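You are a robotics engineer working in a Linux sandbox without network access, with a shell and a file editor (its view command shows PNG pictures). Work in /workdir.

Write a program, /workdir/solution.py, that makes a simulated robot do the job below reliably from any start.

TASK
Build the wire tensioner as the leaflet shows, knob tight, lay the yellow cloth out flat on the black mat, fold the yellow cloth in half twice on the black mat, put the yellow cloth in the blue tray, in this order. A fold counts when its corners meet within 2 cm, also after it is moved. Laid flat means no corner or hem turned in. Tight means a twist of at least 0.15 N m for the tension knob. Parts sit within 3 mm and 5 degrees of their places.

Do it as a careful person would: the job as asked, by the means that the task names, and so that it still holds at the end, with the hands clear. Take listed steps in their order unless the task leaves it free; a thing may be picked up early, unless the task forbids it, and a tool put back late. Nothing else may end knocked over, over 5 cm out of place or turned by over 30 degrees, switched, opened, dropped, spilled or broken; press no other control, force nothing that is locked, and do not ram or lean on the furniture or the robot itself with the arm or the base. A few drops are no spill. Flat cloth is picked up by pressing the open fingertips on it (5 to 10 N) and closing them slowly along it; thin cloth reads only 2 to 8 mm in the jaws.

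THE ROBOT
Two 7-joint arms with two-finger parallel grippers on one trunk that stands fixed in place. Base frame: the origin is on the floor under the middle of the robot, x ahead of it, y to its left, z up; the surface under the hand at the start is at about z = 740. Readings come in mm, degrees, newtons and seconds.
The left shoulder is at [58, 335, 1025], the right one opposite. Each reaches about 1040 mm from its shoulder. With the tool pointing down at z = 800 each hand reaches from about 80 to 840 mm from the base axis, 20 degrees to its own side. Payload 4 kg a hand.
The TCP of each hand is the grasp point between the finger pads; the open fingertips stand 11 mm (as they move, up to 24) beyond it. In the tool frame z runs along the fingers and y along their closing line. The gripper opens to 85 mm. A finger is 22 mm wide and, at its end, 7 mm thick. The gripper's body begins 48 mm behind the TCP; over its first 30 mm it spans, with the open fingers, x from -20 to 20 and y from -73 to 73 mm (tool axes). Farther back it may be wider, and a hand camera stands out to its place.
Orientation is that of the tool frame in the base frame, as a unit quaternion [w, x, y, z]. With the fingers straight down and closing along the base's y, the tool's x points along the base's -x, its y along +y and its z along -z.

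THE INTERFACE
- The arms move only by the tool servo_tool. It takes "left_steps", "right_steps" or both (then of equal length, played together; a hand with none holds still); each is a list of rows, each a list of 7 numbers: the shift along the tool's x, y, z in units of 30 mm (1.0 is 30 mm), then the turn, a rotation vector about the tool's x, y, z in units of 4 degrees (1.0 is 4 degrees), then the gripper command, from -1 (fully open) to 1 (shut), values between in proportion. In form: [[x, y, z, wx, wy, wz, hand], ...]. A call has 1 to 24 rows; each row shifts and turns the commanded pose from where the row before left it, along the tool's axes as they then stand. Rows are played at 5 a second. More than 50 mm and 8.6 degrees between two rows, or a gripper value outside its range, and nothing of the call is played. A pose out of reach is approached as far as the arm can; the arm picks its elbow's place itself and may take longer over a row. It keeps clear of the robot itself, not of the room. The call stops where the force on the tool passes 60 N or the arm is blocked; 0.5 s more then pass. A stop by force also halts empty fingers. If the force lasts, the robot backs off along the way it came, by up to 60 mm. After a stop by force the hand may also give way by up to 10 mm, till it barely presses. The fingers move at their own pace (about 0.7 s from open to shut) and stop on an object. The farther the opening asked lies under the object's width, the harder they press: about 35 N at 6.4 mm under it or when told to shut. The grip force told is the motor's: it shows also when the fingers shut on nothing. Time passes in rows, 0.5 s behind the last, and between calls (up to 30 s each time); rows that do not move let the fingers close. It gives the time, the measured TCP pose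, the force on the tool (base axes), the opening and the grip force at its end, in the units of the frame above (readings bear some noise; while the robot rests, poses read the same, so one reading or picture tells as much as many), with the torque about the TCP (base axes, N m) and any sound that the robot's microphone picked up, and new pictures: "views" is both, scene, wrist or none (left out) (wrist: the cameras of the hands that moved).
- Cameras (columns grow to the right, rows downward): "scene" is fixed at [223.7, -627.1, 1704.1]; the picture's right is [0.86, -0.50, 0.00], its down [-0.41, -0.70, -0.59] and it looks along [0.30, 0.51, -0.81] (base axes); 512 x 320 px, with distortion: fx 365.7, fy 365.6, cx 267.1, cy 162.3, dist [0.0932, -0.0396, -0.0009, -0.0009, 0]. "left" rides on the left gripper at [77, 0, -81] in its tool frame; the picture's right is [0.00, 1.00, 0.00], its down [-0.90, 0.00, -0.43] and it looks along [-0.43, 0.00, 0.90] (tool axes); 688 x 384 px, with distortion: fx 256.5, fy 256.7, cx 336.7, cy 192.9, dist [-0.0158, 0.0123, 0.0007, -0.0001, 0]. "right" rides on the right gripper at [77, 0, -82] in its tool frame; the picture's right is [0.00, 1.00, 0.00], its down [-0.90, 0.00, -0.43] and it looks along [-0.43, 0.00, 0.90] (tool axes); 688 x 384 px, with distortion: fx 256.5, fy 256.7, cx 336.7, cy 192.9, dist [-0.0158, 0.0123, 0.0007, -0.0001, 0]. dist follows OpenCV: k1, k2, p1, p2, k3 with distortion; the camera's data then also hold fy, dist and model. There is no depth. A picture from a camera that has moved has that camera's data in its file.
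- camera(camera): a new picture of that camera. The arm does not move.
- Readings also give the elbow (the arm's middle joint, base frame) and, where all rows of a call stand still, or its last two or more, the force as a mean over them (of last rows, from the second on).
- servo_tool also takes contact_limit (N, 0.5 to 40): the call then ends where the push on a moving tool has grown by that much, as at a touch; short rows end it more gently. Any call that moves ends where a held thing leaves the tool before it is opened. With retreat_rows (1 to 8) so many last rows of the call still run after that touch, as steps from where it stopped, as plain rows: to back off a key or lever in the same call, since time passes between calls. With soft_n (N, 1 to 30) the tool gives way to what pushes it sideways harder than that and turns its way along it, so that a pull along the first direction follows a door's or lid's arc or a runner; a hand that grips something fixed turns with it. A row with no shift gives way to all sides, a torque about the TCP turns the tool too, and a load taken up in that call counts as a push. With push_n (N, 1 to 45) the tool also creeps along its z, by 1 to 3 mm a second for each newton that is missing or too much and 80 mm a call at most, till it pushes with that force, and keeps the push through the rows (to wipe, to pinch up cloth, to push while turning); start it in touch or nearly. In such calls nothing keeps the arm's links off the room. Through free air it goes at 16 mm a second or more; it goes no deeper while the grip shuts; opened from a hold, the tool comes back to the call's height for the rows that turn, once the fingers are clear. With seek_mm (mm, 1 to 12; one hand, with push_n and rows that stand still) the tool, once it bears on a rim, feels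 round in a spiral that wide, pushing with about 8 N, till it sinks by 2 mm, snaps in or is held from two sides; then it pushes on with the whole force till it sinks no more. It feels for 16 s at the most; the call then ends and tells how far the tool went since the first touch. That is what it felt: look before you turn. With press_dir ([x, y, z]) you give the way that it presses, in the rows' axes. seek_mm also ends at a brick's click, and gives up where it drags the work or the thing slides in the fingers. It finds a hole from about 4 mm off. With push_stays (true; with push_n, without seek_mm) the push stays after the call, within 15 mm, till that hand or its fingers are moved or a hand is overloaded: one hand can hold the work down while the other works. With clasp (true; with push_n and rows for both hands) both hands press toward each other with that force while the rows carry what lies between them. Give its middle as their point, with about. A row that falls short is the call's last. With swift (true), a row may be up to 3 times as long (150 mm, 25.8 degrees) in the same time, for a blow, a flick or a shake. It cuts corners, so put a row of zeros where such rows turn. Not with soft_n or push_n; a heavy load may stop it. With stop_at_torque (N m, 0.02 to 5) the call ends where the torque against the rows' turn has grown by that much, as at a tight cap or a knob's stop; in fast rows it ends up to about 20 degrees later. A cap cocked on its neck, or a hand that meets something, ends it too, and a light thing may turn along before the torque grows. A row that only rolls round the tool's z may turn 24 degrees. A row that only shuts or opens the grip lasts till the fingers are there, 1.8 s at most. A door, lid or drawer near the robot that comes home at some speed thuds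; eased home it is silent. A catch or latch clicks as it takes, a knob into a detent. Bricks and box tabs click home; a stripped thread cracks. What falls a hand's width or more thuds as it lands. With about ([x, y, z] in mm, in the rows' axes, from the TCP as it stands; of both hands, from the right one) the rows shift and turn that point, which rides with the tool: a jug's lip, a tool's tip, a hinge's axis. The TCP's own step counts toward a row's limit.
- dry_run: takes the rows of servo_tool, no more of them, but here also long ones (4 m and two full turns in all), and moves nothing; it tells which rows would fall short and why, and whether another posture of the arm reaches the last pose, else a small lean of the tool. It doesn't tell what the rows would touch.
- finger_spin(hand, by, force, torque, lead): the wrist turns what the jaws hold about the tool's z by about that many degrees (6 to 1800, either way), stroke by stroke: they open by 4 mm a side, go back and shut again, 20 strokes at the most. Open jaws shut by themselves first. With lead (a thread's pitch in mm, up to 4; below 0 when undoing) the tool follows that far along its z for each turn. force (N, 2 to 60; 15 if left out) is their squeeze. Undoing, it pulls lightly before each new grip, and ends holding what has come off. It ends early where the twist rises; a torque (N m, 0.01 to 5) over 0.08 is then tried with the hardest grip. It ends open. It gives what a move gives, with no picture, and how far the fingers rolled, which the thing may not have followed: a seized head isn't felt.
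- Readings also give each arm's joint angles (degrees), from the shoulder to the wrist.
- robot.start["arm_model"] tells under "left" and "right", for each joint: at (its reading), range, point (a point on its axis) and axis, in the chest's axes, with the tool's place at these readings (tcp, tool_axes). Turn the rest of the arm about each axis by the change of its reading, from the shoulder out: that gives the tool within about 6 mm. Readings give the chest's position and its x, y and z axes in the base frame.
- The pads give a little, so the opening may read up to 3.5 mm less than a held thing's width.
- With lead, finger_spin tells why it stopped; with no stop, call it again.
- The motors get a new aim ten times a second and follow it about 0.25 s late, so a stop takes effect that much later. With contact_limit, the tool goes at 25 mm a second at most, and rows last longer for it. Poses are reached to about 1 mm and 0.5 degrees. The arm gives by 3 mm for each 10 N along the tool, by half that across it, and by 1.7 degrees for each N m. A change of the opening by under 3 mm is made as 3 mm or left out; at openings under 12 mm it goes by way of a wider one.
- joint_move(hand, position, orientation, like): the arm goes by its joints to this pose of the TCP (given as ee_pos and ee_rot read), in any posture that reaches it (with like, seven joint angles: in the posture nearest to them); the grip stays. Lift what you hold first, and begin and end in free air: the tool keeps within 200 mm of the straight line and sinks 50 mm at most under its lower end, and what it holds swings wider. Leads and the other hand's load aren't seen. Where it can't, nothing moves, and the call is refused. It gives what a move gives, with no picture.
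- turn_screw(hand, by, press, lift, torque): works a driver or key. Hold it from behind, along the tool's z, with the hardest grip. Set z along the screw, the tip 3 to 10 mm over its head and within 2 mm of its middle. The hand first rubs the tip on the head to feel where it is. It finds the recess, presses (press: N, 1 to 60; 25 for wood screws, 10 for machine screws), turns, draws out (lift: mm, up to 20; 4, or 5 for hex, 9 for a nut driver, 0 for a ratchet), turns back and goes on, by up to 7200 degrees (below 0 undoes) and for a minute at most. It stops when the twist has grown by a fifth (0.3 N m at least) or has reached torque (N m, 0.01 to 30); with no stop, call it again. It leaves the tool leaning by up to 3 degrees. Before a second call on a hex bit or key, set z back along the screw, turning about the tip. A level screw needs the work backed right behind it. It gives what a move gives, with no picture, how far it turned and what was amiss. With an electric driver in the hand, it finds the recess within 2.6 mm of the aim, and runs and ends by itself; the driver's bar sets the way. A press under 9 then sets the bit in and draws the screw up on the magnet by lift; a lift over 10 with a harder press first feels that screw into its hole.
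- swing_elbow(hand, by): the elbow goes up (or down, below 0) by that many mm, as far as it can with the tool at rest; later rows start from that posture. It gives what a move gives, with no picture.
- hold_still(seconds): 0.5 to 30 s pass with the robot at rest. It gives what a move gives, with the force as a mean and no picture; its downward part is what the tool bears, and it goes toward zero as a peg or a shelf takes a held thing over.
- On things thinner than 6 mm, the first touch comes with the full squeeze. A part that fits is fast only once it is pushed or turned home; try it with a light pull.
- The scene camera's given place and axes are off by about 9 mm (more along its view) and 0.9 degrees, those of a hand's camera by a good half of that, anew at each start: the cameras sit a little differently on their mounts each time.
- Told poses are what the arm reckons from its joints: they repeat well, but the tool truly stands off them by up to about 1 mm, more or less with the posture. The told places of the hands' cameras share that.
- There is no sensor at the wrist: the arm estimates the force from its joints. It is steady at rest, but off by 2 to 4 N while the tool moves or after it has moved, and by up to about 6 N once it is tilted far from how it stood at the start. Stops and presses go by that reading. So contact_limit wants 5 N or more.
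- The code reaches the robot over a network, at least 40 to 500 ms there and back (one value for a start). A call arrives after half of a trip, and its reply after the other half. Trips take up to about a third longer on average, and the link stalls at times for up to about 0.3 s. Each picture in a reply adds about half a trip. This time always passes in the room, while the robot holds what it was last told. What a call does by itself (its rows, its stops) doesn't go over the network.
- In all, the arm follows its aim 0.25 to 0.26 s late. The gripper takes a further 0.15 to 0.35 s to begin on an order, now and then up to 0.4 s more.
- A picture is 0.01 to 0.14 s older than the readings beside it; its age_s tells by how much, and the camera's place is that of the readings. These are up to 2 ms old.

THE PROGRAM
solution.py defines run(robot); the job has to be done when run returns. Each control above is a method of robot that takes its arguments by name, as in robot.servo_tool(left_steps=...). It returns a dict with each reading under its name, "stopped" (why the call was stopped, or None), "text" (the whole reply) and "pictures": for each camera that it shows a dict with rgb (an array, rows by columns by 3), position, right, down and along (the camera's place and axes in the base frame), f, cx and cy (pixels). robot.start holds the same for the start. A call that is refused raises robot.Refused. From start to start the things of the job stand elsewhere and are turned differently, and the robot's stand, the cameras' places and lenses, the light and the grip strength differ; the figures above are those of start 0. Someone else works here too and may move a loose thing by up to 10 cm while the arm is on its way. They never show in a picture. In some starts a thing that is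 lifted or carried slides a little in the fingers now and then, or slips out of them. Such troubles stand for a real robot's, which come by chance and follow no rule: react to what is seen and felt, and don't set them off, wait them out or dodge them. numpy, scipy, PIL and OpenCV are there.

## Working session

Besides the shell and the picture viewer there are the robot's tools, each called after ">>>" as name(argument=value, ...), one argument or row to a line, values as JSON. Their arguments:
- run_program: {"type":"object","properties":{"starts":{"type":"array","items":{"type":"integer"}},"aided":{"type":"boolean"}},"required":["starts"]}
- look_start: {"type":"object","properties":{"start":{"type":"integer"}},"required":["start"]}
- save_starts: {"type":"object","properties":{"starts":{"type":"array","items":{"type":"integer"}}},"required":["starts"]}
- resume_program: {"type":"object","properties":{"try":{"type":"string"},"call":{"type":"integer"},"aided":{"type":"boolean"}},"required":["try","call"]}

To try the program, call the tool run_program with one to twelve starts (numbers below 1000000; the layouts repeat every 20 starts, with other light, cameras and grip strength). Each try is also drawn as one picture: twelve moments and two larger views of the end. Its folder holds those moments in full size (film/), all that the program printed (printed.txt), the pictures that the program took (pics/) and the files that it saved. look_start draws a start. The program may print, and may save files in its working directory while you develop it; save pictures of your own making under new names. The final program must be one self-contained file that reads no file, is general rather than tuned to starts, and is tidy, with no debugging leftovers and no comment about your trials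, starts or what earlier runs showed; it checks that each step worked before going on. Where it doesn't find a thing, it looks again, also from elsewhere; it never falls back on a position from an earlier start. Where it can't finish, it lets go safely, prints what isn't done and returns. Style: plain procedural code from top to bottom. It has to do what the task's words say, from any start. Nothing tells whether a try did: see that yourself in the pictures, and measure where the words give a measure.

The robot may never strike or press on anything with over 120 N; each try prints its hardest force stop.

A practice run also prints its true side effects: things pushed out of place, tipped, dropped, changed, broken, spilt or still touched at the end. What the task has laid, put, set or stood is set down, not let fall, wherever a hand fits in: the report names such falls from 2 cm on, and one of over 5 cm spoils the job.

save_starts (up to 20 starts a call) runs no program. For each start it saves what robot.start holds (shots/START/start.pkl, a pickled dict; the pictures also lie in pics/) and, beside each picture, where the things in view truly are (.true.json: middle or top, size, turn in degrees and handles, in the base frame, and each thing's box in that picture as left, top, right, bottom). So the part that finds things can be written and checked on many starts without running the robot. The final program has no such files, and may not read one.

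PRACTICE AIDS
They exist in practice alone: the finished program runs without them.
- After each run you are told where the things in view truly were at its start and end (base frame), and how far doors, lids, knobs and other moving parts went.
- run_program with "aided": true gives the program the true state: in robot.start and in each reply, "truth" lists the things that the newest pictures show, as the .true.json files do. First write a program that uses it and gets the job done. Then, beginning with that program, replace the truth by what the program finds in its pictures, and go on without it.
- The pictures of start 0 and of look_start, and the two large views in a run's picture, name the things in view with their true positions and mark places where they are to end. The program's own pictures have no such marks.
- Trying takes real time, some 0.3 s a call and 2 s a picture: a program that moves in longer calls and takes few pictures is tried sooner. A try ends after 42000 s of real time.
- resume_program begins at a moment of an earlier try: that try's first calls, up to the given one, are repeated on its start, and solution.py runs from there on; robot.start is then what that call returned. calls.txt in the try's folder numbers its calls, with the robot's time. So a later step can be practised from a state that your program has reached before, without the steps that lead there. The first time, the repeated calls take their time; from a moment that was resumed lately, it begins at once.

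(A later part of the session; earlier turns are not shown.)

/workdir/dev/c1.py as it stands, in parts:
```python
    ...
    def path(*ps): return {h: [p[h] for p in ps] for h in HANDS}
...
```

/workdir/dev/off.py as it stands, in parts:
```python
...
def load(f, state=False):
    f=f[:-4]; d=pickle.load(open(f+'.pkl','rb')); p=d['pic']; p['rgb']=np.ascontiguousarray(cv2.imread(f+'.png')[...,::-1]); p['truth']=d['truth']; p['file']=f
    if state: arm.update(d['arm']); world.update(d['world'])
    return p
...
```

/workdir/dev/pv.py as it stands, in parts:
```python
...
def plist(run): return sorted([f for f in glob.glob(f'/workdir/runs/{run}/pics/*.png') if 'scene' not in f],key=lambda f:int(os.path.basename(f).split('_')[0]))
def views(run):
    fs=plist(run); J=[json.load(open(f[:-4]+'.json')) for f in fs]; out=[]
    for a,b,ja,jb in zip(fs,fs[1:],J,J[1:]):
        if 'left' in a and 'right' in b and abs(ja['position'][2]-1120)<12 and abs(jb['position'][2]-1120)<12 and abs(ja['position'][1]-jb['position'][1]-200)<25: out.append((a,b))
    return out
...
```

```bash
cd /workdir/dev; sed -n '/^# -* *laying/,/^# -* *folding/p' /workdir/solution.py | head -5; grep -n '^# ---' /workdir/solution.py; cat p6*.py | grep -v '^ *\(log\|tlog\|tsee\|tlayers\)('
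```

```text
# ---------------------------------------------------------------- laying the cloth out flat

def drape_line(hand):
    """Where this hand ends when it drapes the cloth across the mat, and the direction in which it goes."""
    middle = world["mat"]["middle"]
32:# ---------------------------------------------------------------- geometry
119:# ---------------------------------------------------------------- motion
296:# ---------------------------------------------------------------- cameras
394:# ---------------------------------------------------------------- the mat and the cameras' mounts
563:# ---------------------------------------------------------------- seeing the tensioner's parts
777:# ---------------------------------------------------------------- building the tensioner
1289:# ---------------------------------------------------------------- seeing the cloth
1448:# ---------------------------------------------------------------- handling the cloth
1613:# ---------------------------------------------------------------- laying the cloth out flat
2045:# ---------------------------------------------------------------- folding the cloth
2332:# ---------------------------------------------------------------- putting the cloth in the tray
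2462:# ---------------------------------------------------------------- the job


# ---------------------------------------------------------------- handling the cloth

PINCH_GAP, PINCH_INSET, PINCH_FORCE = 48.0, 12, 9.0
HANDS_APART = 145
DEEPEST_EAR = 38
ROUNDS = 100
BOXES = {"tray": ((220, 240), 25), "tub": ((150, 170), 40)}


def pinch_from(place, direction, share=1.0, gap=PINCH_GAP):
    """A pinch with one fingertip at this place and the other a gap away; share is how much of the way the first one sweeps."""
    return {"at": place + gap / 2 * unit(direction), "line": bearing(direction), "gap": gap, "share": share}


def pinch_along_hem(stretch, inward):
    """A pinch that gathers the corner at the start of a stretch of outline along its hem."""
    along = unit(stretch[PINCH_INSET + 48] - stretch[PINCH_INSET])
    return pinch_from(stretch[PINCH_INSET] + 9 * unit(inward - along * (inward @ along)), along)


def pinch_across_tip(outline, index, gap=PINCH_GAP):
    """A pinch that takes a point of the outline from both sides."""
    before, after = outline.take([index - 35, index + 35], 0, mode="wrap")
    across = unit(after - before)
    inward = heading(bearing(across) + 90)
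    middle = (before + after) / 2
    middle = middle + max(20 - (middle - outline[index]) @ inward, 0) * inward
    return pinch_from(middle - gap / 2 * across, across, 0.5, gap)


def pinches_at(outline, index, past=0):
    """The ways to pinch a tip of the outline: along the hem after it or before it, so far past it, or across it if it is narrow."""
    if distance(*outline.take([index - 60, index + 60], 0, mode="wrap")) < 62:
        return [dict(pinch_across_tip(outline, index), beyond=22)] * 2
    hems = [outline.take(index + sense * np.arange(past, past + 70), 0, mode="wrap") for sense in (1, -1)]
    return [dict(pinch_along_hem(hem, heading(bearing(hem[60] - hem[0]) + turn)), beyond=PINCH_INSET + PINCH_GAP + 1.3 * past)
            for hem, turn in zip(hems, (90, -90))]


def tall_things():
    return [([world["foot"]["middle"]], 8), ([eyelet_place()], 0), (world["leaflet"], -35)]


def room_at(xy, yaw, gap):
    """The least distance from a hand that works on the mat here to the things that stand round it."""
    return room_for_hand(xy, yaw, gap, [(plate_points(), 2), (world["rims"], 8)], tall_things())


def fit_hand(hand, pinch, turn, goal):
    """The pinch with a yaw at which this hand can make it and then bring it, turned by so much, to the goal; or None."""
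    options = []
    for yaw in np.arange(-540, 540, 180) + (pinch["line"] + 90) % 180:
        strain = max(abs(yaw - middle_yaw(hand, pinch["at"])), abs(yaw + turn - middle_yaw(hand, goal)))
        room = room_at(pinch["at"], yaw, pinch["gap"])
        if strain < 163 and room > 4 and reaches(hand, tip_pose(hand, pinch["at"], 0, yaw, level=pinch["gap"] > 0)):
            room = min(room, *(room_at(goal + (x, 0), yaw + turn, pinch["gap"]) for x in (-40, 0, 40)))
            options.append((strain + 4 * max(25 - room, 0), yaw))
    return dict(pinch, yaw=min(options)[1]) if options else None


def sweep_jaws(pinches, opening, force):
    """Shut or open the jaws slowly with the fingertips pressed on the cloth, each finger going its share of the way."""
    steps = {}
    for hand, pinch in pinches.items():
        shares = np.concatenate([np.zeros(3), np.linspace(0, 1, 12), [1]])
        gaps = (pinch["gap"] + 6) * shares if opening else pinch["gap"] * (1 - shares)
        drift = (pinch["share"] - 0.5) * np.sign(heading(pinch["line"]) @ heading(pinch["yaw"] + 90))
        steps[hand + "_steps"] = [[0.0, float(drift * (before - gap) / 30), 0.0, 0.0, 0.0, 0.0, grip_for(gap)]
                                  for before, gap in zip(gaps, gaps[1:])]
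        arm[hand]["grip"] = grip_for(gaps[-1])
    if note(bot.servo_tool(**steps, push_n=force))["stopped"]:
        set_jaws({hand: pinch["gap"] * opening for hand, pinch in pinches.items()}, 5)


def fingertips(hand):
    """The place over which the hand's shut fingertips stand."""
    return (arm[hand]["pose"][:3] + tip_reach(0) * axes_of(arm[hand]["pose"])[:, 2])[:2]


def gripping(hands):
    return all(0.6 < arm[hand]["gap"] < 30 for hand in hands)


def hover(pinches, height):
    """Bring the hands over their pinches, from a fresh posture if they fall short. Returns whether they are there."""
    for hand, pinch in pinches.items():
        arm[hand]["grip"] = grip_for(pinch["gap"])
    poses = {hand: tip_pose(hand, pinch["at"], height, pinch["yaw"], level=True) for hand, pinch in pinches.items()}
    if cross_over(poses, over_stud(), step=48):
        return True
    for hand in pinches:
        park(hand, afresh=True)
    return cross_over(poses, over_stud(), step=48)


def pinch_up(pinches, above=28):
    """Press the open fingertips on the cloth and shut them along it. Returns whether every hand has hold of it."""
    if not hover(pinches, above):
        return False
    follow({hand: [tip_pose(hand, pinch["at"], 1, pinch["yaw"], level=True)] for hand, pinch in pinches.items()}, 5, contact_limit=8)
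    sweep_jaws(pinches, False, PINCH_FORCE)
    return gripping(pinches)


def finger_pose(xy, height, gap, yaw, lean, toward):
    """The pose with the inner edge of the fingertip that lies toward this side this high over a place."""
    pose = pose_at(xy, world["mat_z"] + height, yaw, lean)
    axes = axes_of(pose)
    pose[:3] -= tip_reach(gap) * axes[:, 2] + gap / 2 * axes[:, 1] * np.sign(axes[:2, 1] @ toward)
    return pose


def work_jaws(hand, pose_for, gaps, **options):
    """Take the jaws from the first of these openings through the others, the hand moving as the poses that go with them do."""
    arm[hand]["grip"] = grip_for(gaps[-1])
    rows = [row_between(pose_for(before), pose_for(gap), grip_for(gap)) for before, gap in zip(gaps, gaps[1:])]
    if note(bot.servo_tool(**{hand + "_steps": rows}, **options))["stopped"]:
        set_jaws({hand: gaps[-1]})


def take_folded_edge(hand, spot, inward, yaw, first, layers):
    """Set one fingertip on a spot of the cloth and sweep the folded edge up against it with the other. Returns whether it is held.

    The hand leans just so much that the one finger bears the load while the other skims the mat."""
    def pose_for(gap, height=0.0):
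        return finger_pose(spot, height, gap, yaw, lean_toward(inward, min(np.degrees(0.9 * layers / (gap + 7)), 10)), inward)

    arm[hand]["grip"] = grip_for(first)
    if not travel(hand, pose_for(first, 40), over_stud(), step=48):
        return False
    lower(hand, pose_for(first, 2), 5, 8)
    work_jaws(hand, pose_for, [first] * 3 + list(np.linspace(first, 0, 15)) + [0], push_n=8)
    return gripping([hand])


def carry(stations, step, holders=None):
    """Take the held cloth through these stations, each a pose for every hand.

    Returns whether the hands, or the holders among them, have come to the last one and still hold it."""
    hands = list(stations[0])
    for attempt in range(5):
        stopped = follow({hand: [poses[hand] for poses in stations] for hand in hands}, step) or ""
        for hand in hands:
            if "left the tool" in stopped and hand + " hand" in stopped:
                set_jaws({hand: 33})
        misses = [max(miss(hand, poses[hand]) for hand in hands) for poses in stations]
        if misses[-1] < 10 or not gripping(holders or hands):
            break
        stations = stations[min(np.argmin(misses) + attempt % 2, len(stations) - 1):]
    return gripping(holders or hands) and misses[-1] < 25


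def let_go():
    """Set down on the mat whatever the hands still hold, and open them."""
    holders = [hand for hand in HANDS if gripping([hand])]
    if len(holders) == 1 and arm[holders[0]]["pose"][2] > world["mat_z"] + 50:
        hand = holders[0]
        other = HANDS[hand == "left"]
        park(other)
        drape(hand, arm[hand]["pose"][3], arm[hand]["pose"][2] - world["mat_z"])
    elif holders:
        follow({hand: [tip_pose(hand, arm[hand]["pose"], 8, arm[hand]["pose"][3])] for hand in holders}, 20, contact_limit=8)
    set_jaws({hand: 60 for hand in HANDS})


# ---------------------------------------------------------------- laying the cloth out flat

def drape_line(hand):
    """Where this hand ends when it drapes the cloth across the mat, and the direction in which it goes."""
    middle = world["mat"]["middle"]
    end = np.array([min(middle[0] + 150, 730), middle[1] + 10 + 130 * SIDE[hand]])
    return end, heading(np.degrees(np.arccos((end[0] - middle[0] + 175) / 415)) * SIDE[hand])


def drape(hand, yaw, length):
    """Let the cloth hang from one hand and trail it out over the mat, so that its lowest corner ends up showing."""
    end, way = drape_line(hand)
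    run = min(length + 110, 500)
    here = arm[hand]["pose"]
    lifted = [tip_pose(hand, here, 150, here[3]), tip_pose(hand, (here[:2] + end - run * way) / 2, length, (here[3] + yaw) / 2)]
    lifted = [pose for pose in lifted if pose[2] > here[2]]
    stations = [(run, length), (run - 45, length - 25), (45, 45), (0, 6)]
    trailing = [tip_pose(hand, end - back * way, height, yaw) for back, height in stations]
    if not carry([{hand: pose} for pose in lifted + trailing], 35) and gripping([hand]):
        lower(hand, tip_pose(hand, world["mat"]["middle"], 60, arm[hand]["pose"][3]), 20, 12)
    world["last held"] = [fingertips(hand)]
    set_jaws({hand: 50})


def heap_in(picture, centre, half):
    """The outline of the heap of cloth in this picture, or None."""
    outline = cloth_in([picture], centre, half, 20)
    return outline if outline is not None and area_of(outline) > 6000 else None


def box_in(picture, name, centre, half):
    """The rim of the blue tray or of the white tub in this picture, or None."""
    sides, height = BOXES[name]
    rgb, valid, origin = top_view(picture, centre, half, world["table"] + height, 2.0)
    red, _, blue = np.moveaxis(np.log(blur(rgb, 0.8) + 4), -1, 0)
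    wooden = valid & (red - blue > arm[picture["hand"]]["cast"] + 0.23)
    if not wooden.any():
        return None
    red, blue = red - np.median(red[wooden]), blue - np.median(blue[wooden])
    pale = valid & paler(blur(rgb[..., 2], 0.8), np.median(rgb[wooden, 2]), 1.6) & (red > -0.12)
    bluish = valid & (blue - red > 0.78)
    labels, count = ndimage.label(closed(opened(bluish, 1), 5) if name == "tray" else closed(pale, 2))
    for label in range(1, count + 1):
        box = rectangle_of(labels == label, origin, 2.0)
        if np.abs(np.sort(box["sides"]) - sides).max() < 25:
            return box
    return None


def note_rim(box):
    """Add a box's rim to the things that the fingers keep off."""
    if box is not None:
        corners = cv2.boxPoints((tuple(box["middle"]), tuple(box["sides"]), box["yaw"]))
        world["rims"] = np.vstack([world["rims"], *np.linspace(corners, np.roll(corners, 1, 0), 60)])


def find_heap():
    """Look over the table for the cloth. Returns the hand on its side, and its outline."""
    for hand, y in (("left", 340), ("left", 120), ("left", 540), ("right", -150), ("right", -400)):
        xy = np.array([min(world["mat"]["middle"][0], 540), world["mat"]["middle"][1] + y])
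        arm[hand]["grip"] = -1.0
        park(HANDS[hand == "left"])
        travel(hand, viewing_pose(xy, world["table"] + 440, 90 * SIDE[hand], 10), over_stud(), step=48, within=15)
        picture = shoot(hand)
        heap = heap_in(picture, xy + (80, 0), 400)
        note_rim(box_in(picture, "tray", xy, 400))
        if heap is not None:
            note_rim(box_in(picture, "tub", heap.mean(0), 220))
            return hand, heap
    raise Trouble("the yellow cloth was not found")


def corner_pinch(hand, heap, inset):
    """Look from straight above at the heap's near corner on the mat's side. Returns a pinch there, clear of all rims, or None."""
    outward = heading(-135 * SIDE[hand])
    corner = heap[np.argmax(heap @ outward)]
    for _ in range(4):
        yaw = wrist_yaws(hand, corner, bearing(heap.mean(0) - corner) + 90 * SIDE[hand], 360.0) or [180 * SIDE[hand]]
        travel(hand, viewing_pose(corner, world["table"] + 270, yaw[0], 15), over_stud(), step=48, within=15)
        heap = heap_in(shoot(hand), corner, 300)
        if heap is None:
            return None
        before, corner = corner, heap[np.argmax(heap @ outward - 0.2 * np.linalg.norm(heap - corner, axis=1))]
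        if distance(corner, before) < 20:
            inward = unit(heap.mean(0) - corner)
            pinch = max((pinch_from(corner + on * inward, inward) for on in range(inset, inset + 140, 4)),
                        key=lambda p: min(room_for_hand(p["at"], p["line"] + 90, p["gap"] + 16, [(world["rims"], 0)], []), 4))
            return dict(pinch, yaw=yaw[0] + wrap(pinch["line"] + 90 - yaw[0], 180))
    return None


def fetch_cloth():
    """Pinch the heap by a corner and tow it out over the mat, so that the hems beside that corner come to lie straight."""
    for attempt in range(8):
        hand, heap = find_heap()
        pinch = corner_pinch(hand, heap, 20 + 7 * attempt)
        if pinch is None:
            continue
        if pinch_up({hand: pinch}, 60):
            start = pinch["at"]
            end = np.array([min(world["mat"]["middle"][0] + 20, 560), world["mat"]["middle"][1] - 150 * SIDE[hand]])
            turn = wrap(bearing(start - end) - pinch["line"])
            stations = ((0, 60, 0), (0.12, 130, 0), (0.55, 130, 0), (0.9, 65, 10), (1.06, 50, 30), (1, 8, 30))
            if carry([{hand: tip_pose(hand, start + share * (end - start), height, pinch["yaw"] + min(2 * share, 1) * turn,
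                                      lean=lean_toward(end - start, lean))} for share, height, lean in stations], 25):
< truncated lines 290-345 >
...l_turn - turn), height, yaws))
    if carry(stations, 35):
        return True
    if arm["left"]["pose"][2] < world["mat_z"] + 0.85 * height:
        follow({hand: [lying[hand]] for hand in HANDS}, 25)
    return False


def draw_taut(height, longest, force=5):
    """Draw the hands apart, at most this far, till the cloth pulls. Returns half the distance at which it is just taut."""
    middle, half, turn, yaws = held_pair()
    if 2 * half < longest:
        follow({hand: [pose] for hand, pose in pair_poses(middle, longest / 2, turn, height, yaws).items()}, 4, contact_limit=force)
    return max(held_pair()[1] - 8, half)


def spread(job):
    """Lift the cloth by two pinches, touch it down on a shallow slope and trail it out over the mat.

    Returns whether it was held by the ends of a diagonal."""
    pinches, depth, ridges, forward = job["pinches"], job["depth"], job["ridges"], np.array([job["way"], 0.0])
    limit = 175 if job["way"] > 0 else world["mat"]["middle"][0] + 222
    start = job["middle"] - min(job["way"] * (job["middle"][0] - limit), depth / 2 + 110) * forward
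    hanging = depth - PINCH_GAP - 7 if ridges else min(depth + 31, LONG_SIDE - 9)
    taut = np.clip((LONG_SIDE + SHORT_SIDE - depth - 14 - distance(*(pinch["at"] for pinch in pinches.values()))) / 2, 0, 20)
    if not (pinch_up(pinches) and lift_pair(start, 0, hanging + 16, taut if ridges else 0)):
        let_go()
        return False
    _, half, _, yaws = held_pair()
    if ridges:
        yaws = {hand: yaw + wrap(90 - yaw, 180) for hand, yaw in yaws.items()}
    else:
        beyond = sum(pinch["beyond"] for pinch in pinches.values())
        half = draw_taut(hanging + 16, np.hypot(LONG_SIDE, SHORT_SIDE) - beyond - 30)
        if job.get("tug"):
            draw_taut(hanging + 16, 2 * half + 66, 14)
        depth = 240 if 2 * half + beyond > 385 else LONG_SIDE if 2 * half + beyond < 318 else SHORT_SIDE
        hanging = depth - 9
    end = job["middle"] + (hanging - depth / 2) * forward
    while half > 80 and min(room_at(end - back * forward + (0, SIDE[hand] * half), yaws[hand], PINCH_GAP)
                            for hand in HANDS for back in (0, 50)) < 6:
        half -= 10

    def poses(stations):
        return [pair_poses(end - back * forward, half, 0, height, yaws, height < 50, lean_toward(forward, lean))
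                for back, height, lean in stations]

    run = distance(start, end)
    trailing = poses([(run, hanging + 16, 0), (0.9 * hanging + 0.1 * run, hanging - 14, 0), (55, 45, 0), (0, 28, 0)])
    landing = poses([(0, 24, 25), (4, 7, 25), (7, 5, 12), (7, 4, 0)] if ridges else [(-4, 3, 0)])
    if not (carry(trailing, 25) and carry(landing, 8)):
        let_go()
        return False
    sweep_jaws(pinches, True, 3)
    world["last held"] = [end + (depth - hanging) * forward + (0, SIDE[hand] * half) for hand in HANDS]
    return depth < SHORT_SIDE


def press_and_draw(spots, shifts, force=6):
    """Press each hand's shut fingers on a spot of the cloth and draw it along the mat."""
    poses, moves = {}, {hand: np.pad(shifts[hand], (0, 4)) for hand in HANDS}
    for hand in HANDS:
        press = fit_hand(hand, {"at": spots[hand], "line": bearing(shifts[hand]), "gap": 0}, 0, spots[hand] + shifts[hand])
        if press is None:
            return
        ends = [tip_pose(hand, spots[hand] + share * shifts[hand], 1, press["yaw"]) - share * moves[hand] for share in (0, 1)]
        poses[hand], arm[hand]["grip"] = max(ends, key=lambda pose: np.hypot(*pose[4:])), 1.0
    if cross_over({hand: pose + (0, 0, 27, 0, 0, 0) for hand, pose in poses.items()}, over_stud(), step=48):
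        follow({hand: [pose] for hand, pose in poses.items()}, 5, contact_limit=8)
        follow({hand: [arm[hand]["pose"]] * 3 + [arm[hand]["pose"] + moves[hand]] for hand in HANDS}, 4, push_n=force)
    else: log("hover missed in draw", poses)


def pull_hem(outline, far):
    """Press the shut fingers on both corners of the far or the near hem and draw the slack out of the cloth."""
    corners = corners_of(outline)
    ends = corners[[2, 1]] if far else corners[[3, 0]]
    across = unit(ends[0] - ends[1])
    outward = heading(bearing(across) + (-90 if far else 90))
    lacking = np.maximum(lacking_of(outline) - 4, 0)
    room = world["mat"]["sides"][0] / 2 - ((ends - world["mat"]["middle"]) @ outward).max()
    overhang = max(8 - within_rectangle(corners[[3, 0]] if far else corners[[2, 1]], world["mat"]).min(), 0)
    pull = np.clip(min(lacking[::2].max() + 25, 60) + overhang, 8, max(room - 10, 8)) * outward
    widen = min(lacking[1 if far else 3] / 2 + 2, 15) * across
    spots = {hand: end - 11 * outward - 14 * SIDE[hand] * across for hand, end in zip(HANDS, ends)}
    press_and_draw(spots, {hand: pull + SIDE[hand] * widen for hand in HANDS})


def from_last_hold(tip):
    return min((distance(tip["at"], place) for place in world["last held"]), default=LONG_SIDE)


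def hem_spread(outline, tips, stalls, again):
    """The spread by the stretch of outline that looks most like a whole hem, or None; again asks for the hem held last.

    After rounds without gain it takes, in turn, a hem across from and a hem beside the one held last, and then tugs them too."""
    jobs = []
    wide_open, tug, wanted = share_of(outline) > 0.7, stalls in (3, 4, 5), 2 if again else (stalls + 1) % 2
    for first, last in product(tips, tips):
        stretch = stretch_of(outline, first, last)
        chord = distance(first["at"], last["at"])
        if not (170 < chord < LONG_SIDE + 15 and len(stretch) < min(1.6 * chord, LONG_SIDE + 40)):
            continue
        inward = inward_of(stretch)
        length = min((LONG_SIDE, SHORT_SIDE), key=lambda side: abs(side - len(stretch) + 3))
        bulge = -((stretch - stretch[0]) @ inward).min()
        held = sum(from_last_hold(tip) < 75 for tip in (first, last))
        score = np.sqrt(first["score"] * last["score"]) / (1 + ((length - len(stretch)) / 50) ** 2 + (bulge / 25) ** 2)
        score *= 0.2 ** abs(held - wanted) if stalls or again else 0.65 ** held
        square = all(65 < tip["angle"] < 115 and tip["blunt"] < 10 for tip in (first, last))
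        ridges = bool(wide_open and square and chord > length - 45 and not tug)
        pinches = [pinches_at(outline, tip["index"], 0 if ridges else int(np.clip(1.5 * (tip["blunt"] - 5), 0, 45)))[way]
                   for tip, way in ((first, ridges), (last, not ridges))]
        job = plan_spread(pinches, inward, LONG_SIDE + SHORT_SIDE - length, ridges)
        if job:
            jobs.append(dict(job, score=score * (1 - abs(job["turn"]) / 1000), tug=tug))
    return max(jobs, key=lambda job: job["score"], default=None)


def diagonal_spread(outline):
    """The spread by the two ends of the cloth if it lies stretched out from corner to corner, or None."""
    apart = np.linalg.norm(outline[::3, None] - outline[None, ::3], axis=-1)
    ends = 3 * np.array(np.unravel_index(apart.argmax(), apart.shape))
    if apart.max() < (345 if len(world["last held"]) == 1 else 365):
        return None
    across = heading(bearing(outline[ends[0]] - outline[ends[1]]) + 90)
    pairs = list(zip(pinches_at(outline, ends[0]), pinches_at(outline, ends[1])))
    jobs = (plan_spread(pair, sense * np.sign(across[0]) * across, 240) for sense in (-1, 1) for pair in pairs)
    return next(filter(None, jobs), None)


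def drape_by_tip(outline, tips, skip):
    """Drape the cloth from a tip that is corner-like and far from its last hold, passing over so many of the best.

    Returns whether a hand could get at one."""
    tips = sorted(tips, key=lambda tip: -tip["score"] * from_last_hold(tip) ** 6)
    for tip, hand in product(tips[skip:] + tips, HANDS):
        end, way = drape_line(hand)
        turn = wrap(bearing(-way) - bearing(tip["inward"]))
        for pinch in filter(None, (fit_hand(hand, pinch, turn, end) for pinch in pinches_at(outline, tip["index"]))):
            park(HANDS[hand == "left"])
            if pinch_up({hand: pinch}):
                drape(hand, pinch["yaw"] + turn, 440)
            else:
                let_go()
            return True
    return False


def shows_ear(outline):
    """Whether the outline is nearly whole, but for the tip of a corner."""
    corners = corners_of(outline)
    missing = [corner_end(outline, corners[k], outward_at(corners, k))[1] for k in range(4)]
    return lacking_of(outline).max() < 75 and any(6.5 < depth < DEEPEST_EAR for depth in missing)


def lacks_depth(outline):
    """Whether the outline has its full width but is short along both sides, as when the trailing hem has stayed underneath."""
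    lacking = lacking_of(outline)
    return share_of(outline) > 0.7 and lacking[::2].min() > 26 > lacking[1::2].max()


def ears_of(outline, least):
    """Look at each corner from just outside it. Returns those that are turned in: hand, place, outward direction, depth."""
    corners, ears = corners_of(outline), []
    for pair in ((2, 1), (3, 0)):
        for hand in HANDS:
            arm[hand]["grip"] = -1.0
        cross_over({hand: viewing_pose(corners[k] + 40 * outward_at(corners, k), world["table"] + 260, 90 * SIDE[hand], 20)
                    for hand, k in zip(HANDS, pair)}, over_stud(), step=48, within=15)
        for hand, k in zip(HANDS, pair):
            seen, outward = cloth_in([shoot(hand)], corners[k], 110), outward_at(corners, k)
            end, missing = corner_end(outline if seen is None else seen, corners[k], outward)
            tear("corner", k, end, outward, missing)
            if least < missing < DEEPEST_EAR:
                ears.append((hand, end - max(12 - missing, 0) * outward, outward, max(missing, 12)))
    return ears


def tucked_hem(outline):
    """A corner that is square though a strip of one hem is turned in beside it, in a list like that of the ears.

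    It shortens the side that ends there, and the other hem draws in toward it."""
    corners, lacking = corners_of(outline), lacking_of(outline)
    if not (share_of(outline) > 0.955 and 10 < lacking.max() < 30):
        return []
    short, ends = np.argmax(lacking), []
    for corner, other, beside in (corners.take(short + np.array(order), 0, mode="wrap") for order in ((0, 1, -1), (1, 0, 2))):
        along, outward = unit(beside - corner), unit(corner - other)
        run, out = np.linalg.solve(np.column_stack([along, outward]), (outline - corner).T)
        hand = HANDS[int(corner[1] < corners[:, 1].mean())]
        ends.append((out[(40 < run) & (run < 90)].max(), (hand, corner + 14 * along, outward, 17)))
    return [max(ends, key=lambda end: end[0])[1]]


def nip_ear(hand, spot, yaw, height, rise):
    """Shut the jaws just clear of the cloth, on a tip that stands up from it, and rise toward the end. Returns their opening."""
    arm[hand]["grip"], low = grip_for(56), tip_pose(hand, spot, height, yaw, level=True)
    go(hand, tip_pose(hand, spot, 40, yaw, level=True))
    go(hand, low, step=8, within=0.8)
    snap(hand, "down")
    work_jaws(hand, lambda gap: low + (0, 0, rise * max(1 - gap / 18, 0), 0, 0, 0), [*np.linspace(56, 0, 13), 0, 0])
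    return arm[hand]["gap"]


def bend_back(hand, hinge, outward, depth, underneath):
    """Straighten a corner's tip that stays turned in, by bending it as far the other way. Returns whether the hand got at it.

    A tip that lies underneath is first brought to the top by turning the whole corner over."""
    pinch = fit_hand(hand, {"at": hinge, "line": bearing(outward), "gap": 56}, 0, hinge - 165 * outward)
    park(HANDS[hand == "left"])
    if pinch is None or not hover({hand: pinch}, 40):
        return False
    yaw = pinch["yaw"]
    name_ear(hinge, outward)

    def along(*stations):
        carry([{hand: tip_pose(hand, hinge - back * outward, height, yaw, height < 10, lean_toward(outward, lean))}
               for back, height, lean in stations], 10)

    def let_fall(toward):
        work_jaws(hand, lambda gap: finger_pose(hinge, 0, gap, yaw, arm[hand]["pose"][4:], -toward), [0, 15, 30, 45, 45])
        go(hand, at_height(hand, arm[hand]["pose"][2] + 35), step=10)
        snap(hand, "risen")

    if not underneath and 0.6 < nip_ear(hand, hinge, yaw, 3.5, 0) < 2.1:
        along((10, 25, 0), (45, 42, 0), (85, 20, 0), (92, 6, 0))
        along((80, 28, 0), (45, 42, -10), (16, 28, -25))
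    if underneath and take_folded_edge(hand, hinge - (depth + 10) * outward, -outward, yaw, depth + 24, 1):
        along((depth + 25, 30, 0), (depth + 70, 42, 0), (depth + 128, 8, 0))
        let_fall(-outward)
        if 0.6 < nip_ear(hand, hinge - (2 * depth + 137) * outward, yaw, 5.5, 3.5) < 2.8:
            along((135, 38, 0), (70, 50, 0), (8, 20, 0), (0, 4, 0))
    let_fall(outward)
    return True


def lay_flat():
    """Work the cloth open on the mat till it lies flat. Returns its outline.

    Draped from a corner it shows the opposite one; spread by both it is a triangle; spread by a hem it opens."""
    best_share, stalls, drapes, bends, triangle, again, pulls = 0.0, 0, 0, 0, False, False, []
    while world["rounds"] < ROUNDS:
        world["rounds"] += 1
        outline = look_at_mat()
        if outline is None or np.mean(within_rectangle(outline, world["mat"]) > -25) < 0.5:
            fetch_cloth()
            continue
        share = share_of(outline)
        if share > 0.8: log("true", *flatness())
        ears = ears_of(outline, 9.5 if pulls else 6.5) if share > 0.87 and (lies_flat(outline) or shows_ear(outline)) else []
        if stalls and not pulls and not ears:
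            ears = tucked_hem(outline)
        if ears and bends < 6 and not (bends % 2 and pulls and share < 0.985):
            reached = [bend_back(*ear, bends % 2) for ear in ears]
            bends, pulls = bends + 1 if any(reached) else 6, pulls or [False, True]
            continue
        if not ears and lies_flat(outline, 9 + min(stalls, 3)) and on_mat(outline):
            return outline
        again = len(pulls) == 2 and not again and lacks_depth(outline)
        if share > 0.8 and pulls and not again and (ears or corners_show(outline, 9)):
            pull_hem(outline, pulls.pop())
            continue
        stalls = 0 if share > best_share + 0.02 else stalls + 1
        best_share = max(best_share, share)
        hem = hem_spread(outline, all_tips_of(outline), stalls, again)
        diagonal = None if triangle or share > 0.6 else diagonal_spread(outline)
        least = 0.03 if triangle or share > 0.6 else 0.6 if diagonal else 0.4
        job = hem if hem and hem["score"] > least else diagonal
        if job and stalls < (6 if share > 0.8 else 3):
            triangle, bends, pulls = spread(job), 0, [job["way"] < 0, job["way"] > 0]
            continue
        if not drape_by_tip(outline, tips_of(outline), drapes % 4 // 3):
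            fetch_cloth()
        best_share, stalls, drapes, triangle, pulls = 0.0, 0, drapes + 1, False, []
    raise Trouble("the cloth does not lie flat")
```

```bash
cd /workdir/dev; cat p8*.py; sed -n '/^def fetch_cloth/,/^def draw_taut/p' p6*.py | tail -n +13; grep -A22 '^def look_at_mat' p5*.py; python3 - <<'E'
import cv2,numpy as np
d='/workdir/runs/138_start207/pics/'
fs='673_left 687_left 693_left 700_left 706_left 707_right 718_left 728_left 739_left 749_left 759_left 760_right 771_left 772_right 775_left 784_right'.split()
ims=[cv2.putText(cv2.resize(cv2.imread(d+f+'.png'),(430,240)),f,(5,20),0,.6,(0,0,255),2) for f in fs]
cv2.imwrite('/workdir/tmp/m2.png',np.vstack([np.hstack(ims[i:i+4]) for i in range(0,16,4)]))
E
python3 pv.py 138_start209 0 130 13 140
```

```text
# ---------------------------------------------------------------- the job

ATTEMPTS = 10


def after(step, outline):
    """Do a step on the cloth and set down what is still held if it fails. Returns the cloth's outline on the mat."""
    if not step(outline):
        log("FAIL", step.__name__)
        let_go()
    return look_at_mat()


def fold_twice(outline):
    """Fold the flat cloth twice. Returns its outline, or None if a fold has come out badly."""
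    outline = square_up(outline)
    if outline is None or share_of(outline) < 0.9:
        return None
    outline = after(first_fold, outline)
    peek("FOLD1", outline)
    if not (is_strip(outline) and ends_meet(outline)):
        return None
    for _ in range(3):
        if is_strip(outline):
            world["last held"] = [corners_of(outline)[[0, 3]].mean(0)]
            outline = after(second_fold, outline)
            peek("FOLD2", outline)
    if not is_packet(outline, 0.238):
        return None
    tips, hems = settled_tips("right", outline, 1)
    world["covered"] = ((tips[:, :2] - world["bottom corner"]) @ hems.T).max(0)
    return outline if corners_meet(tips, hems) else None


def lies_in_tray():
    """Whether the cloth lies in the tray with its corners together."""
    tray, picture = find_tray()
    outline = cloth_in([picture], tray["middle"], 200, 4)
    peek("TRAY", outline)
    log("inside", outline is not None and round(within_rectangle(outline, tray).min()))
    return is_packet(outline, 0.213) and within_rectangle(outline, tray).min() > -6 and corners_meet(*settled_tips("left", outline, 0))


def do_job(left_to_do):
    """Do the steps in their order, and keep the list of those that are not done."""
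    survey()
    build_tensioner()
    del left_to_do[0]
    log("BUILT")
    fetch_cloth()
    cloth_steps = list(left_to_do)
    for _ in range(ATTEMPTS):
        left_to_do[:] = cloth_steps
        outline = lay_flat()
        log("FLAT")
        del left_to_do[0]
        outline = fold_twice(outline)
        if outline is not None and put_in_tray(outline) and lies_in_tray():
            left_to_do.clear()
            return
        let_go()
    raise Trouble("the cloth's corners did not stay together")


def run(robot):
    global bot
    bot = robot
    begin(robot)
    note(robot.start)
    note_cameras(robot.start)
    left_to_do = ["build the tensioner", "lay the cloth out flat", "fold the cloth twice", "put the cloth in the tray"]
    try:
        do_job(left_to_do)
    except (Trouble, robot.Refused) as reason:
        print("Not done: %s (%s)." % (", ".join(left_to_do), reason))
        log("TROUBLE", reason)
        let_go()
    for hand in HANDS:
        park(hand)
    log("DONE", left_to_do)
            if carry([{hand: tip_pose(hand, start + share * (end - start), height, pinch["yaw"] + min(2 * share, 1) * turn,
                                      lean=lean_toward(end - start, lean))} for share, height, lean in stations], 25):
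                set_jaws({hand: 50})
                world["last held"] = [end]
                return
        let_go()
    raise Trouble("the yellow cloth could not be picked up")


def cloth_middle(depth, width, way):
    """Where the middle of a cloth this deep and wide should lie: on the mat, with room ahead of the hem that is held."""
    mat = world["mat"]
    play = np.maximum((mat["sides"] - (depth, width)) / 2 - 16, 0)
    wanted = (min(mat["middle"][0] + way * (150 - depth / 2), 560), max(mat["middle"][1] + 15, 30))
    return np.clip(wanted, mat["middle"] - play, mat["middle"] + play)


def plan_spread(pinches, inward, depth, ridges=False):
    """Share two pinches out between the hands, so that the cloth, which lies inward of them, can be laid along x; or None.

    With ridges, the pinches gather the cloth along the direction in which it is laid."""
    if distance(*(pinch["at"] + (pinch["share"] - 0.5) * pinch["gap"] * heading(pinch["line"]) for pinch in pinches)) < HANDS_APART:
        return None
    for first, second in sorted((pinches, pinches[::-1]), key=lambda pair: -pair[0]["at"][1]):
        turn = wrap(90 - bearing(first["at"] - second["at"]))
        way = -np.sign(heading(bearing(inward) + turn)[0])
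        middle = cloth_middle(depth, LONG_SIDE + SHORT_SIDE - depth, way) if depth >= SHORT_SIDE else cloth_middle(360, 400, 0)
        fitted = {hand: fit_hand(hand, pinch, turn, middle + (way * (depth / 2 - 30), 150 * SIDE[hand]))
                  for hand, pinch in zip(HANDS, (first, second))}
        if abs(turn) < 115 and all(fitted.values()):
            return {"pinches": fitted, "turn": turn, "way": way, "middle": middle, "depth": depth, "ridges": ridges}
    return None


def pair_poses(middle, half, turn, height, yaws, level=False, lean=(0.0, 0.0)):
    """Poses for both hands, half this far to either side of a middle; unturned, the left one lies toward +y."""
    return {hand: tip_pose(hand, middle + half * heading(turn + 90 * SIDE[hand]), height, yaws[hand] + turn, level, lean)
            for hand in HANDS}


def held_pair():
    """The middle between both hands' fingertips, half their distance, how far the pair is turned, and their yaws if it were not."""
    left, right = map(fingertips, HANDS)
    turn = wrap(bearing(left - right) - 90)
    return (left + right) / 2, distance(left, right) / 2, turn, {hand: arm[hand]["pose"][3] - turn for hand in HANDS}


def lift_pair(goal, goal_turn, height, taut):
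    """Raise the cloth between both hands and bring it, hanging free, over the goal. Returns whether they still hold it.

    If it slips from one hand before it has left the mat, the other lays it back."""
    middle, half, turn, yaws = held_pair()
    via = (middle + world["mat"]["middle"]) / 2 if distance(middle, goal) > 150 else middle
    count, lying = int(abs(goal_turn - turn) // 25) + 1, pair_poses(middle, half, turn, 6, yaws)
    half += taut
    stations = [pair_poses((middle + via) / 2, half, turn, 0.45 * height, yaws), pair_poses(via, half, turn, height, yaws)]
    for share in np.arange(1, count + 1) / count:
        stations.append(pair_poses(via + share * (goal - via), half, turn + share * (goal_turn - turn), height, yaws))
    if carry(stations, 35):
        return True
    if arm["left"]["pose"][2] < world["mat_z"] + 0.85 * height:
        follow({hand: [lying[hand]] for hand in HANDS}, 25)
    return False


def draw_taut(height, longest, force=5):
def look_at_mat():
    """Look down on the mat with both hands. Returns the cloth's outline, or None."""
    poses = {}
    for hand in HANDS:
        arm[hand]["grip"] = -1.0
        xy = (min(world["mat"]["middle"][0], 560), world["mat"]["middle"][1] + 10 + 100 * SIDE[hand])
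        poses[hand] = viewing_pose(xy, world["table"] + 380, 90 * SIDE[hand], 10)
    if not cross_over(poses, over_stud(), step=48, within=15) or any(map(contorted, HANDS)):
        for hand in HANDS:
            park(hand)
        cross_over(poses, over_stud(), step=48, within=15)
    return cloth_in([shoot(hand) for hand in HANDS], world["mat"]["middle"], 330)
121 {'middle': array([443., -49.]), 'sides': array([420., 440.]), 'yaw': 0.0}
```

View /workdir/tmp/m2.png

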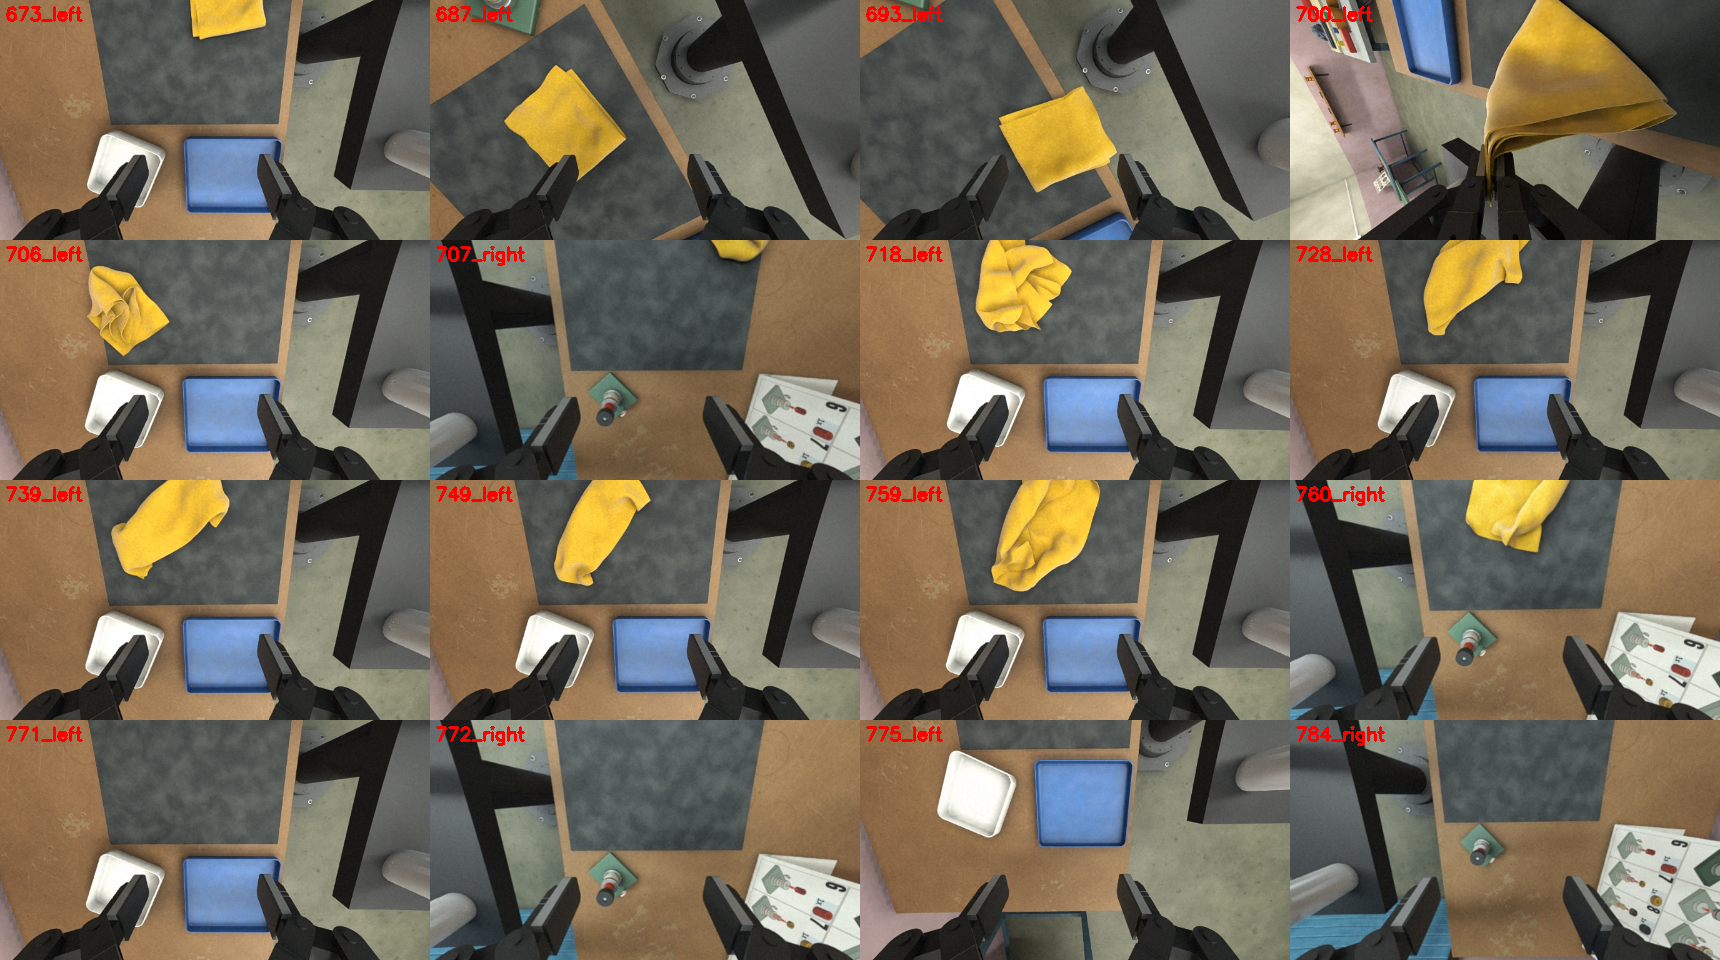

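View /workdir/tmp/m.png

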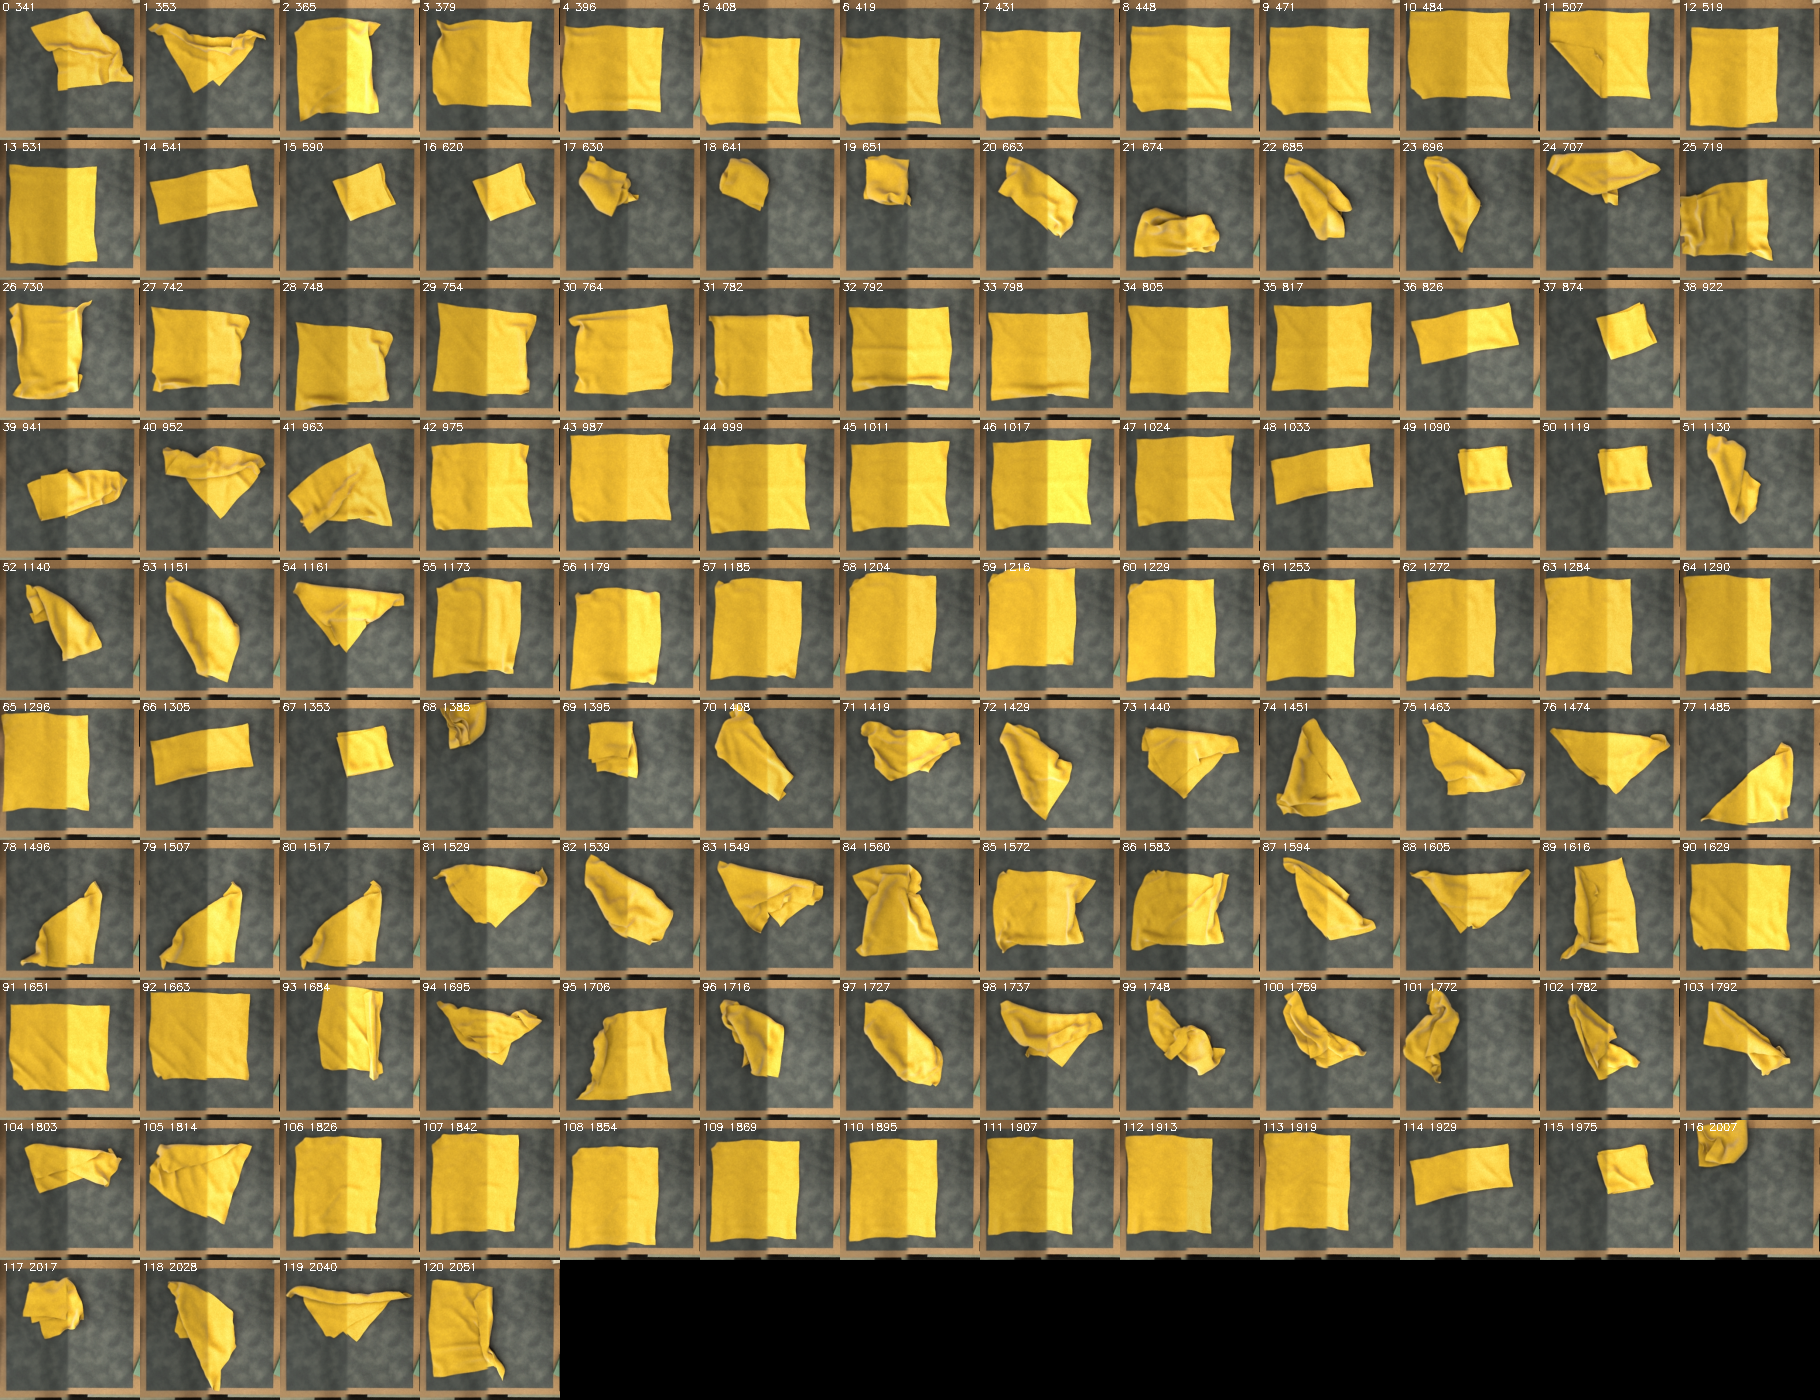

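```bash
cd /workdir/dev; cat > lb2.py <<'E'
from pv import *
ims=[]
for s in range(204,216):
    run=f'138_start{s}'; fs=plist(run); J=[json.load(open(f[:-4]+'.json')) for f in fs]
    for i,(f,j) in enumerate(zip(fs,J)):
        if s==207 and '700_' in f: print(j['position'],j['along'])
        if 'left' in f and j['along'][1]<-0.45 and j['along'][0]<-0.3 and 880<j['position'][2]<940 or 'left' in f and j['along'][1]>0.55 and j['along'][0]<-0.3 and 880<j['position'][2]<940:
            n=lambda f:int(os.path.basename(f).split('_')[0])
            print(s,n(f),np.round(j['position']),'next',n(fs[i+1])-n(f),np.round(J[i+1]['position']),n(fs[i+2])-n(f))
            ims.append(cv2.putText(cv2.resize(cv2.imread(f),(430,240)),f'{s} {n(f)} +{n(fs[i+1])-n(f)}',(5,20),0,.6,(0,0,255),2))
ims+=[ims[0]*0]*(-len(ims)%4)
cv2.imwrite('/workdir/tmp/m.png',np.vstack([np.hstack(ims[i:i+4]) for i in range(0,len(ims),4)]))
E
python3 lb2.py; ls /workdir/runs/138_start207/film; grep -A12 '^def top_view' p*.py | cut -d- -f2-
```

```text
204 579 [296.  36. 918.] next 6 [ 440.  209. 1117.] 7
204 896 [297.  37. 917.] next 6 [ 444.  211. 1120.] 7
204 1096 [296.  36. 917.] next 2 [ 480.   73. 1057.] 8
205 598 [298.   0. 918.] next 6 [ 442.  107. 1114.] 7
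205 1055 [299.   6. 916.] next 6 [ 443.  107. 1113.] 7
205 1579 [300.  -2. 917.] next 2 [ 492.   18. 1058.] 8
206 454 [397.  38. 918.] next 6 [ 543.  208. 1115.] 7
206 903 [397.  36. 918.] next 2 [ 602.   81. 1058.] 8
207 553 [448.  34. 918.] next 7 [ 558.  157. 1113.] 8
[447.8, 38.9, 918.3] [-0.4313, 0.6252, -0.6505]
207 700 [448.  39. 918.] next 6 [ 559.  156. 1116.] 7
208 822 [298.  31. 917.] next 2 [ 497.   19. 1060.] 8
209 901 [298. -46. 918.] next 2 [ 496.  -67. 1058.] 8
209 1379 [299. -53. 918.] next 6 [ 444.   57. 1116.] 7
209 2001 [298. -44. 917.] next 6 [ 444.   57. 1115.] 7
210 517 [399.  39. 916.] next 2 [ 608.   65. 1059.] 8
211 726 [298.  36. 917.] next 3 [ 506.   47. 1059.] 9
212 828 [348.  37. 917.] next 2 [ 545.   36. 1059.] 8
213 480 [300.  38. 916.] next 6 [ 444.  207. 1114.] 7
213 742 [299.  38. 917.] next 2 [ 499.   64. 1059.] 8
214 517 [448.   0. 919.] next 6 [ 559.  107. 1116.] 7
214 715 [448.   2. 918.] next 2 [ 646.  -10. 1071.] 9
214 1129 [449.  -3. 918.] next 2 [ 645.  -12. 1069.] 8
215 485 [299.   9. 916.] next 6 [ 444.  109. 1112.] 7
215 705 [297.   4. 918.] next 6 [ 442.  110. 1114.] 7
215 986 [300.   1. 917.] next 2 [ 507.   -5. 1060.] 8
00_0s.png
01_54s.png
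02_111s.png
03_155s.png
04_245s.png
05_381s.png
06_594s.png
07_775s.png
08_958s.png
09_1121s.png
10_1390s.png
11_1686s.png
p1_core.py:def top_view(picture, centre, half, z, scale=1.0):
    """The level z seen from straight above: rows run along x, columns along y, scale mm apart.

    Returns the colours, where they are valid, and the place of the first pixel."""
    offsets = np.arange(-half, half + scale / 2, scale)
    grid = np.stack(np.meshgrid(centre[0] + offsets, centre[1] + offsets, indexing="ij"), -1)
    pixels = project(picture, with_z(grid, z))
    return sample(picture["rgb"].astype(np.float32), pixels), sample(clear_of_fingers(picture), pixels) > 0.99, grid[0, 0]


def viewing_pose(xy, height, yaw, back=0.0):
    """The pose that holds the camera this high straight over a place, the tool tipped back by so much."""
    pose = pose_at(xy, height, yaw, lean_toward(heading(yaw), -back))
```

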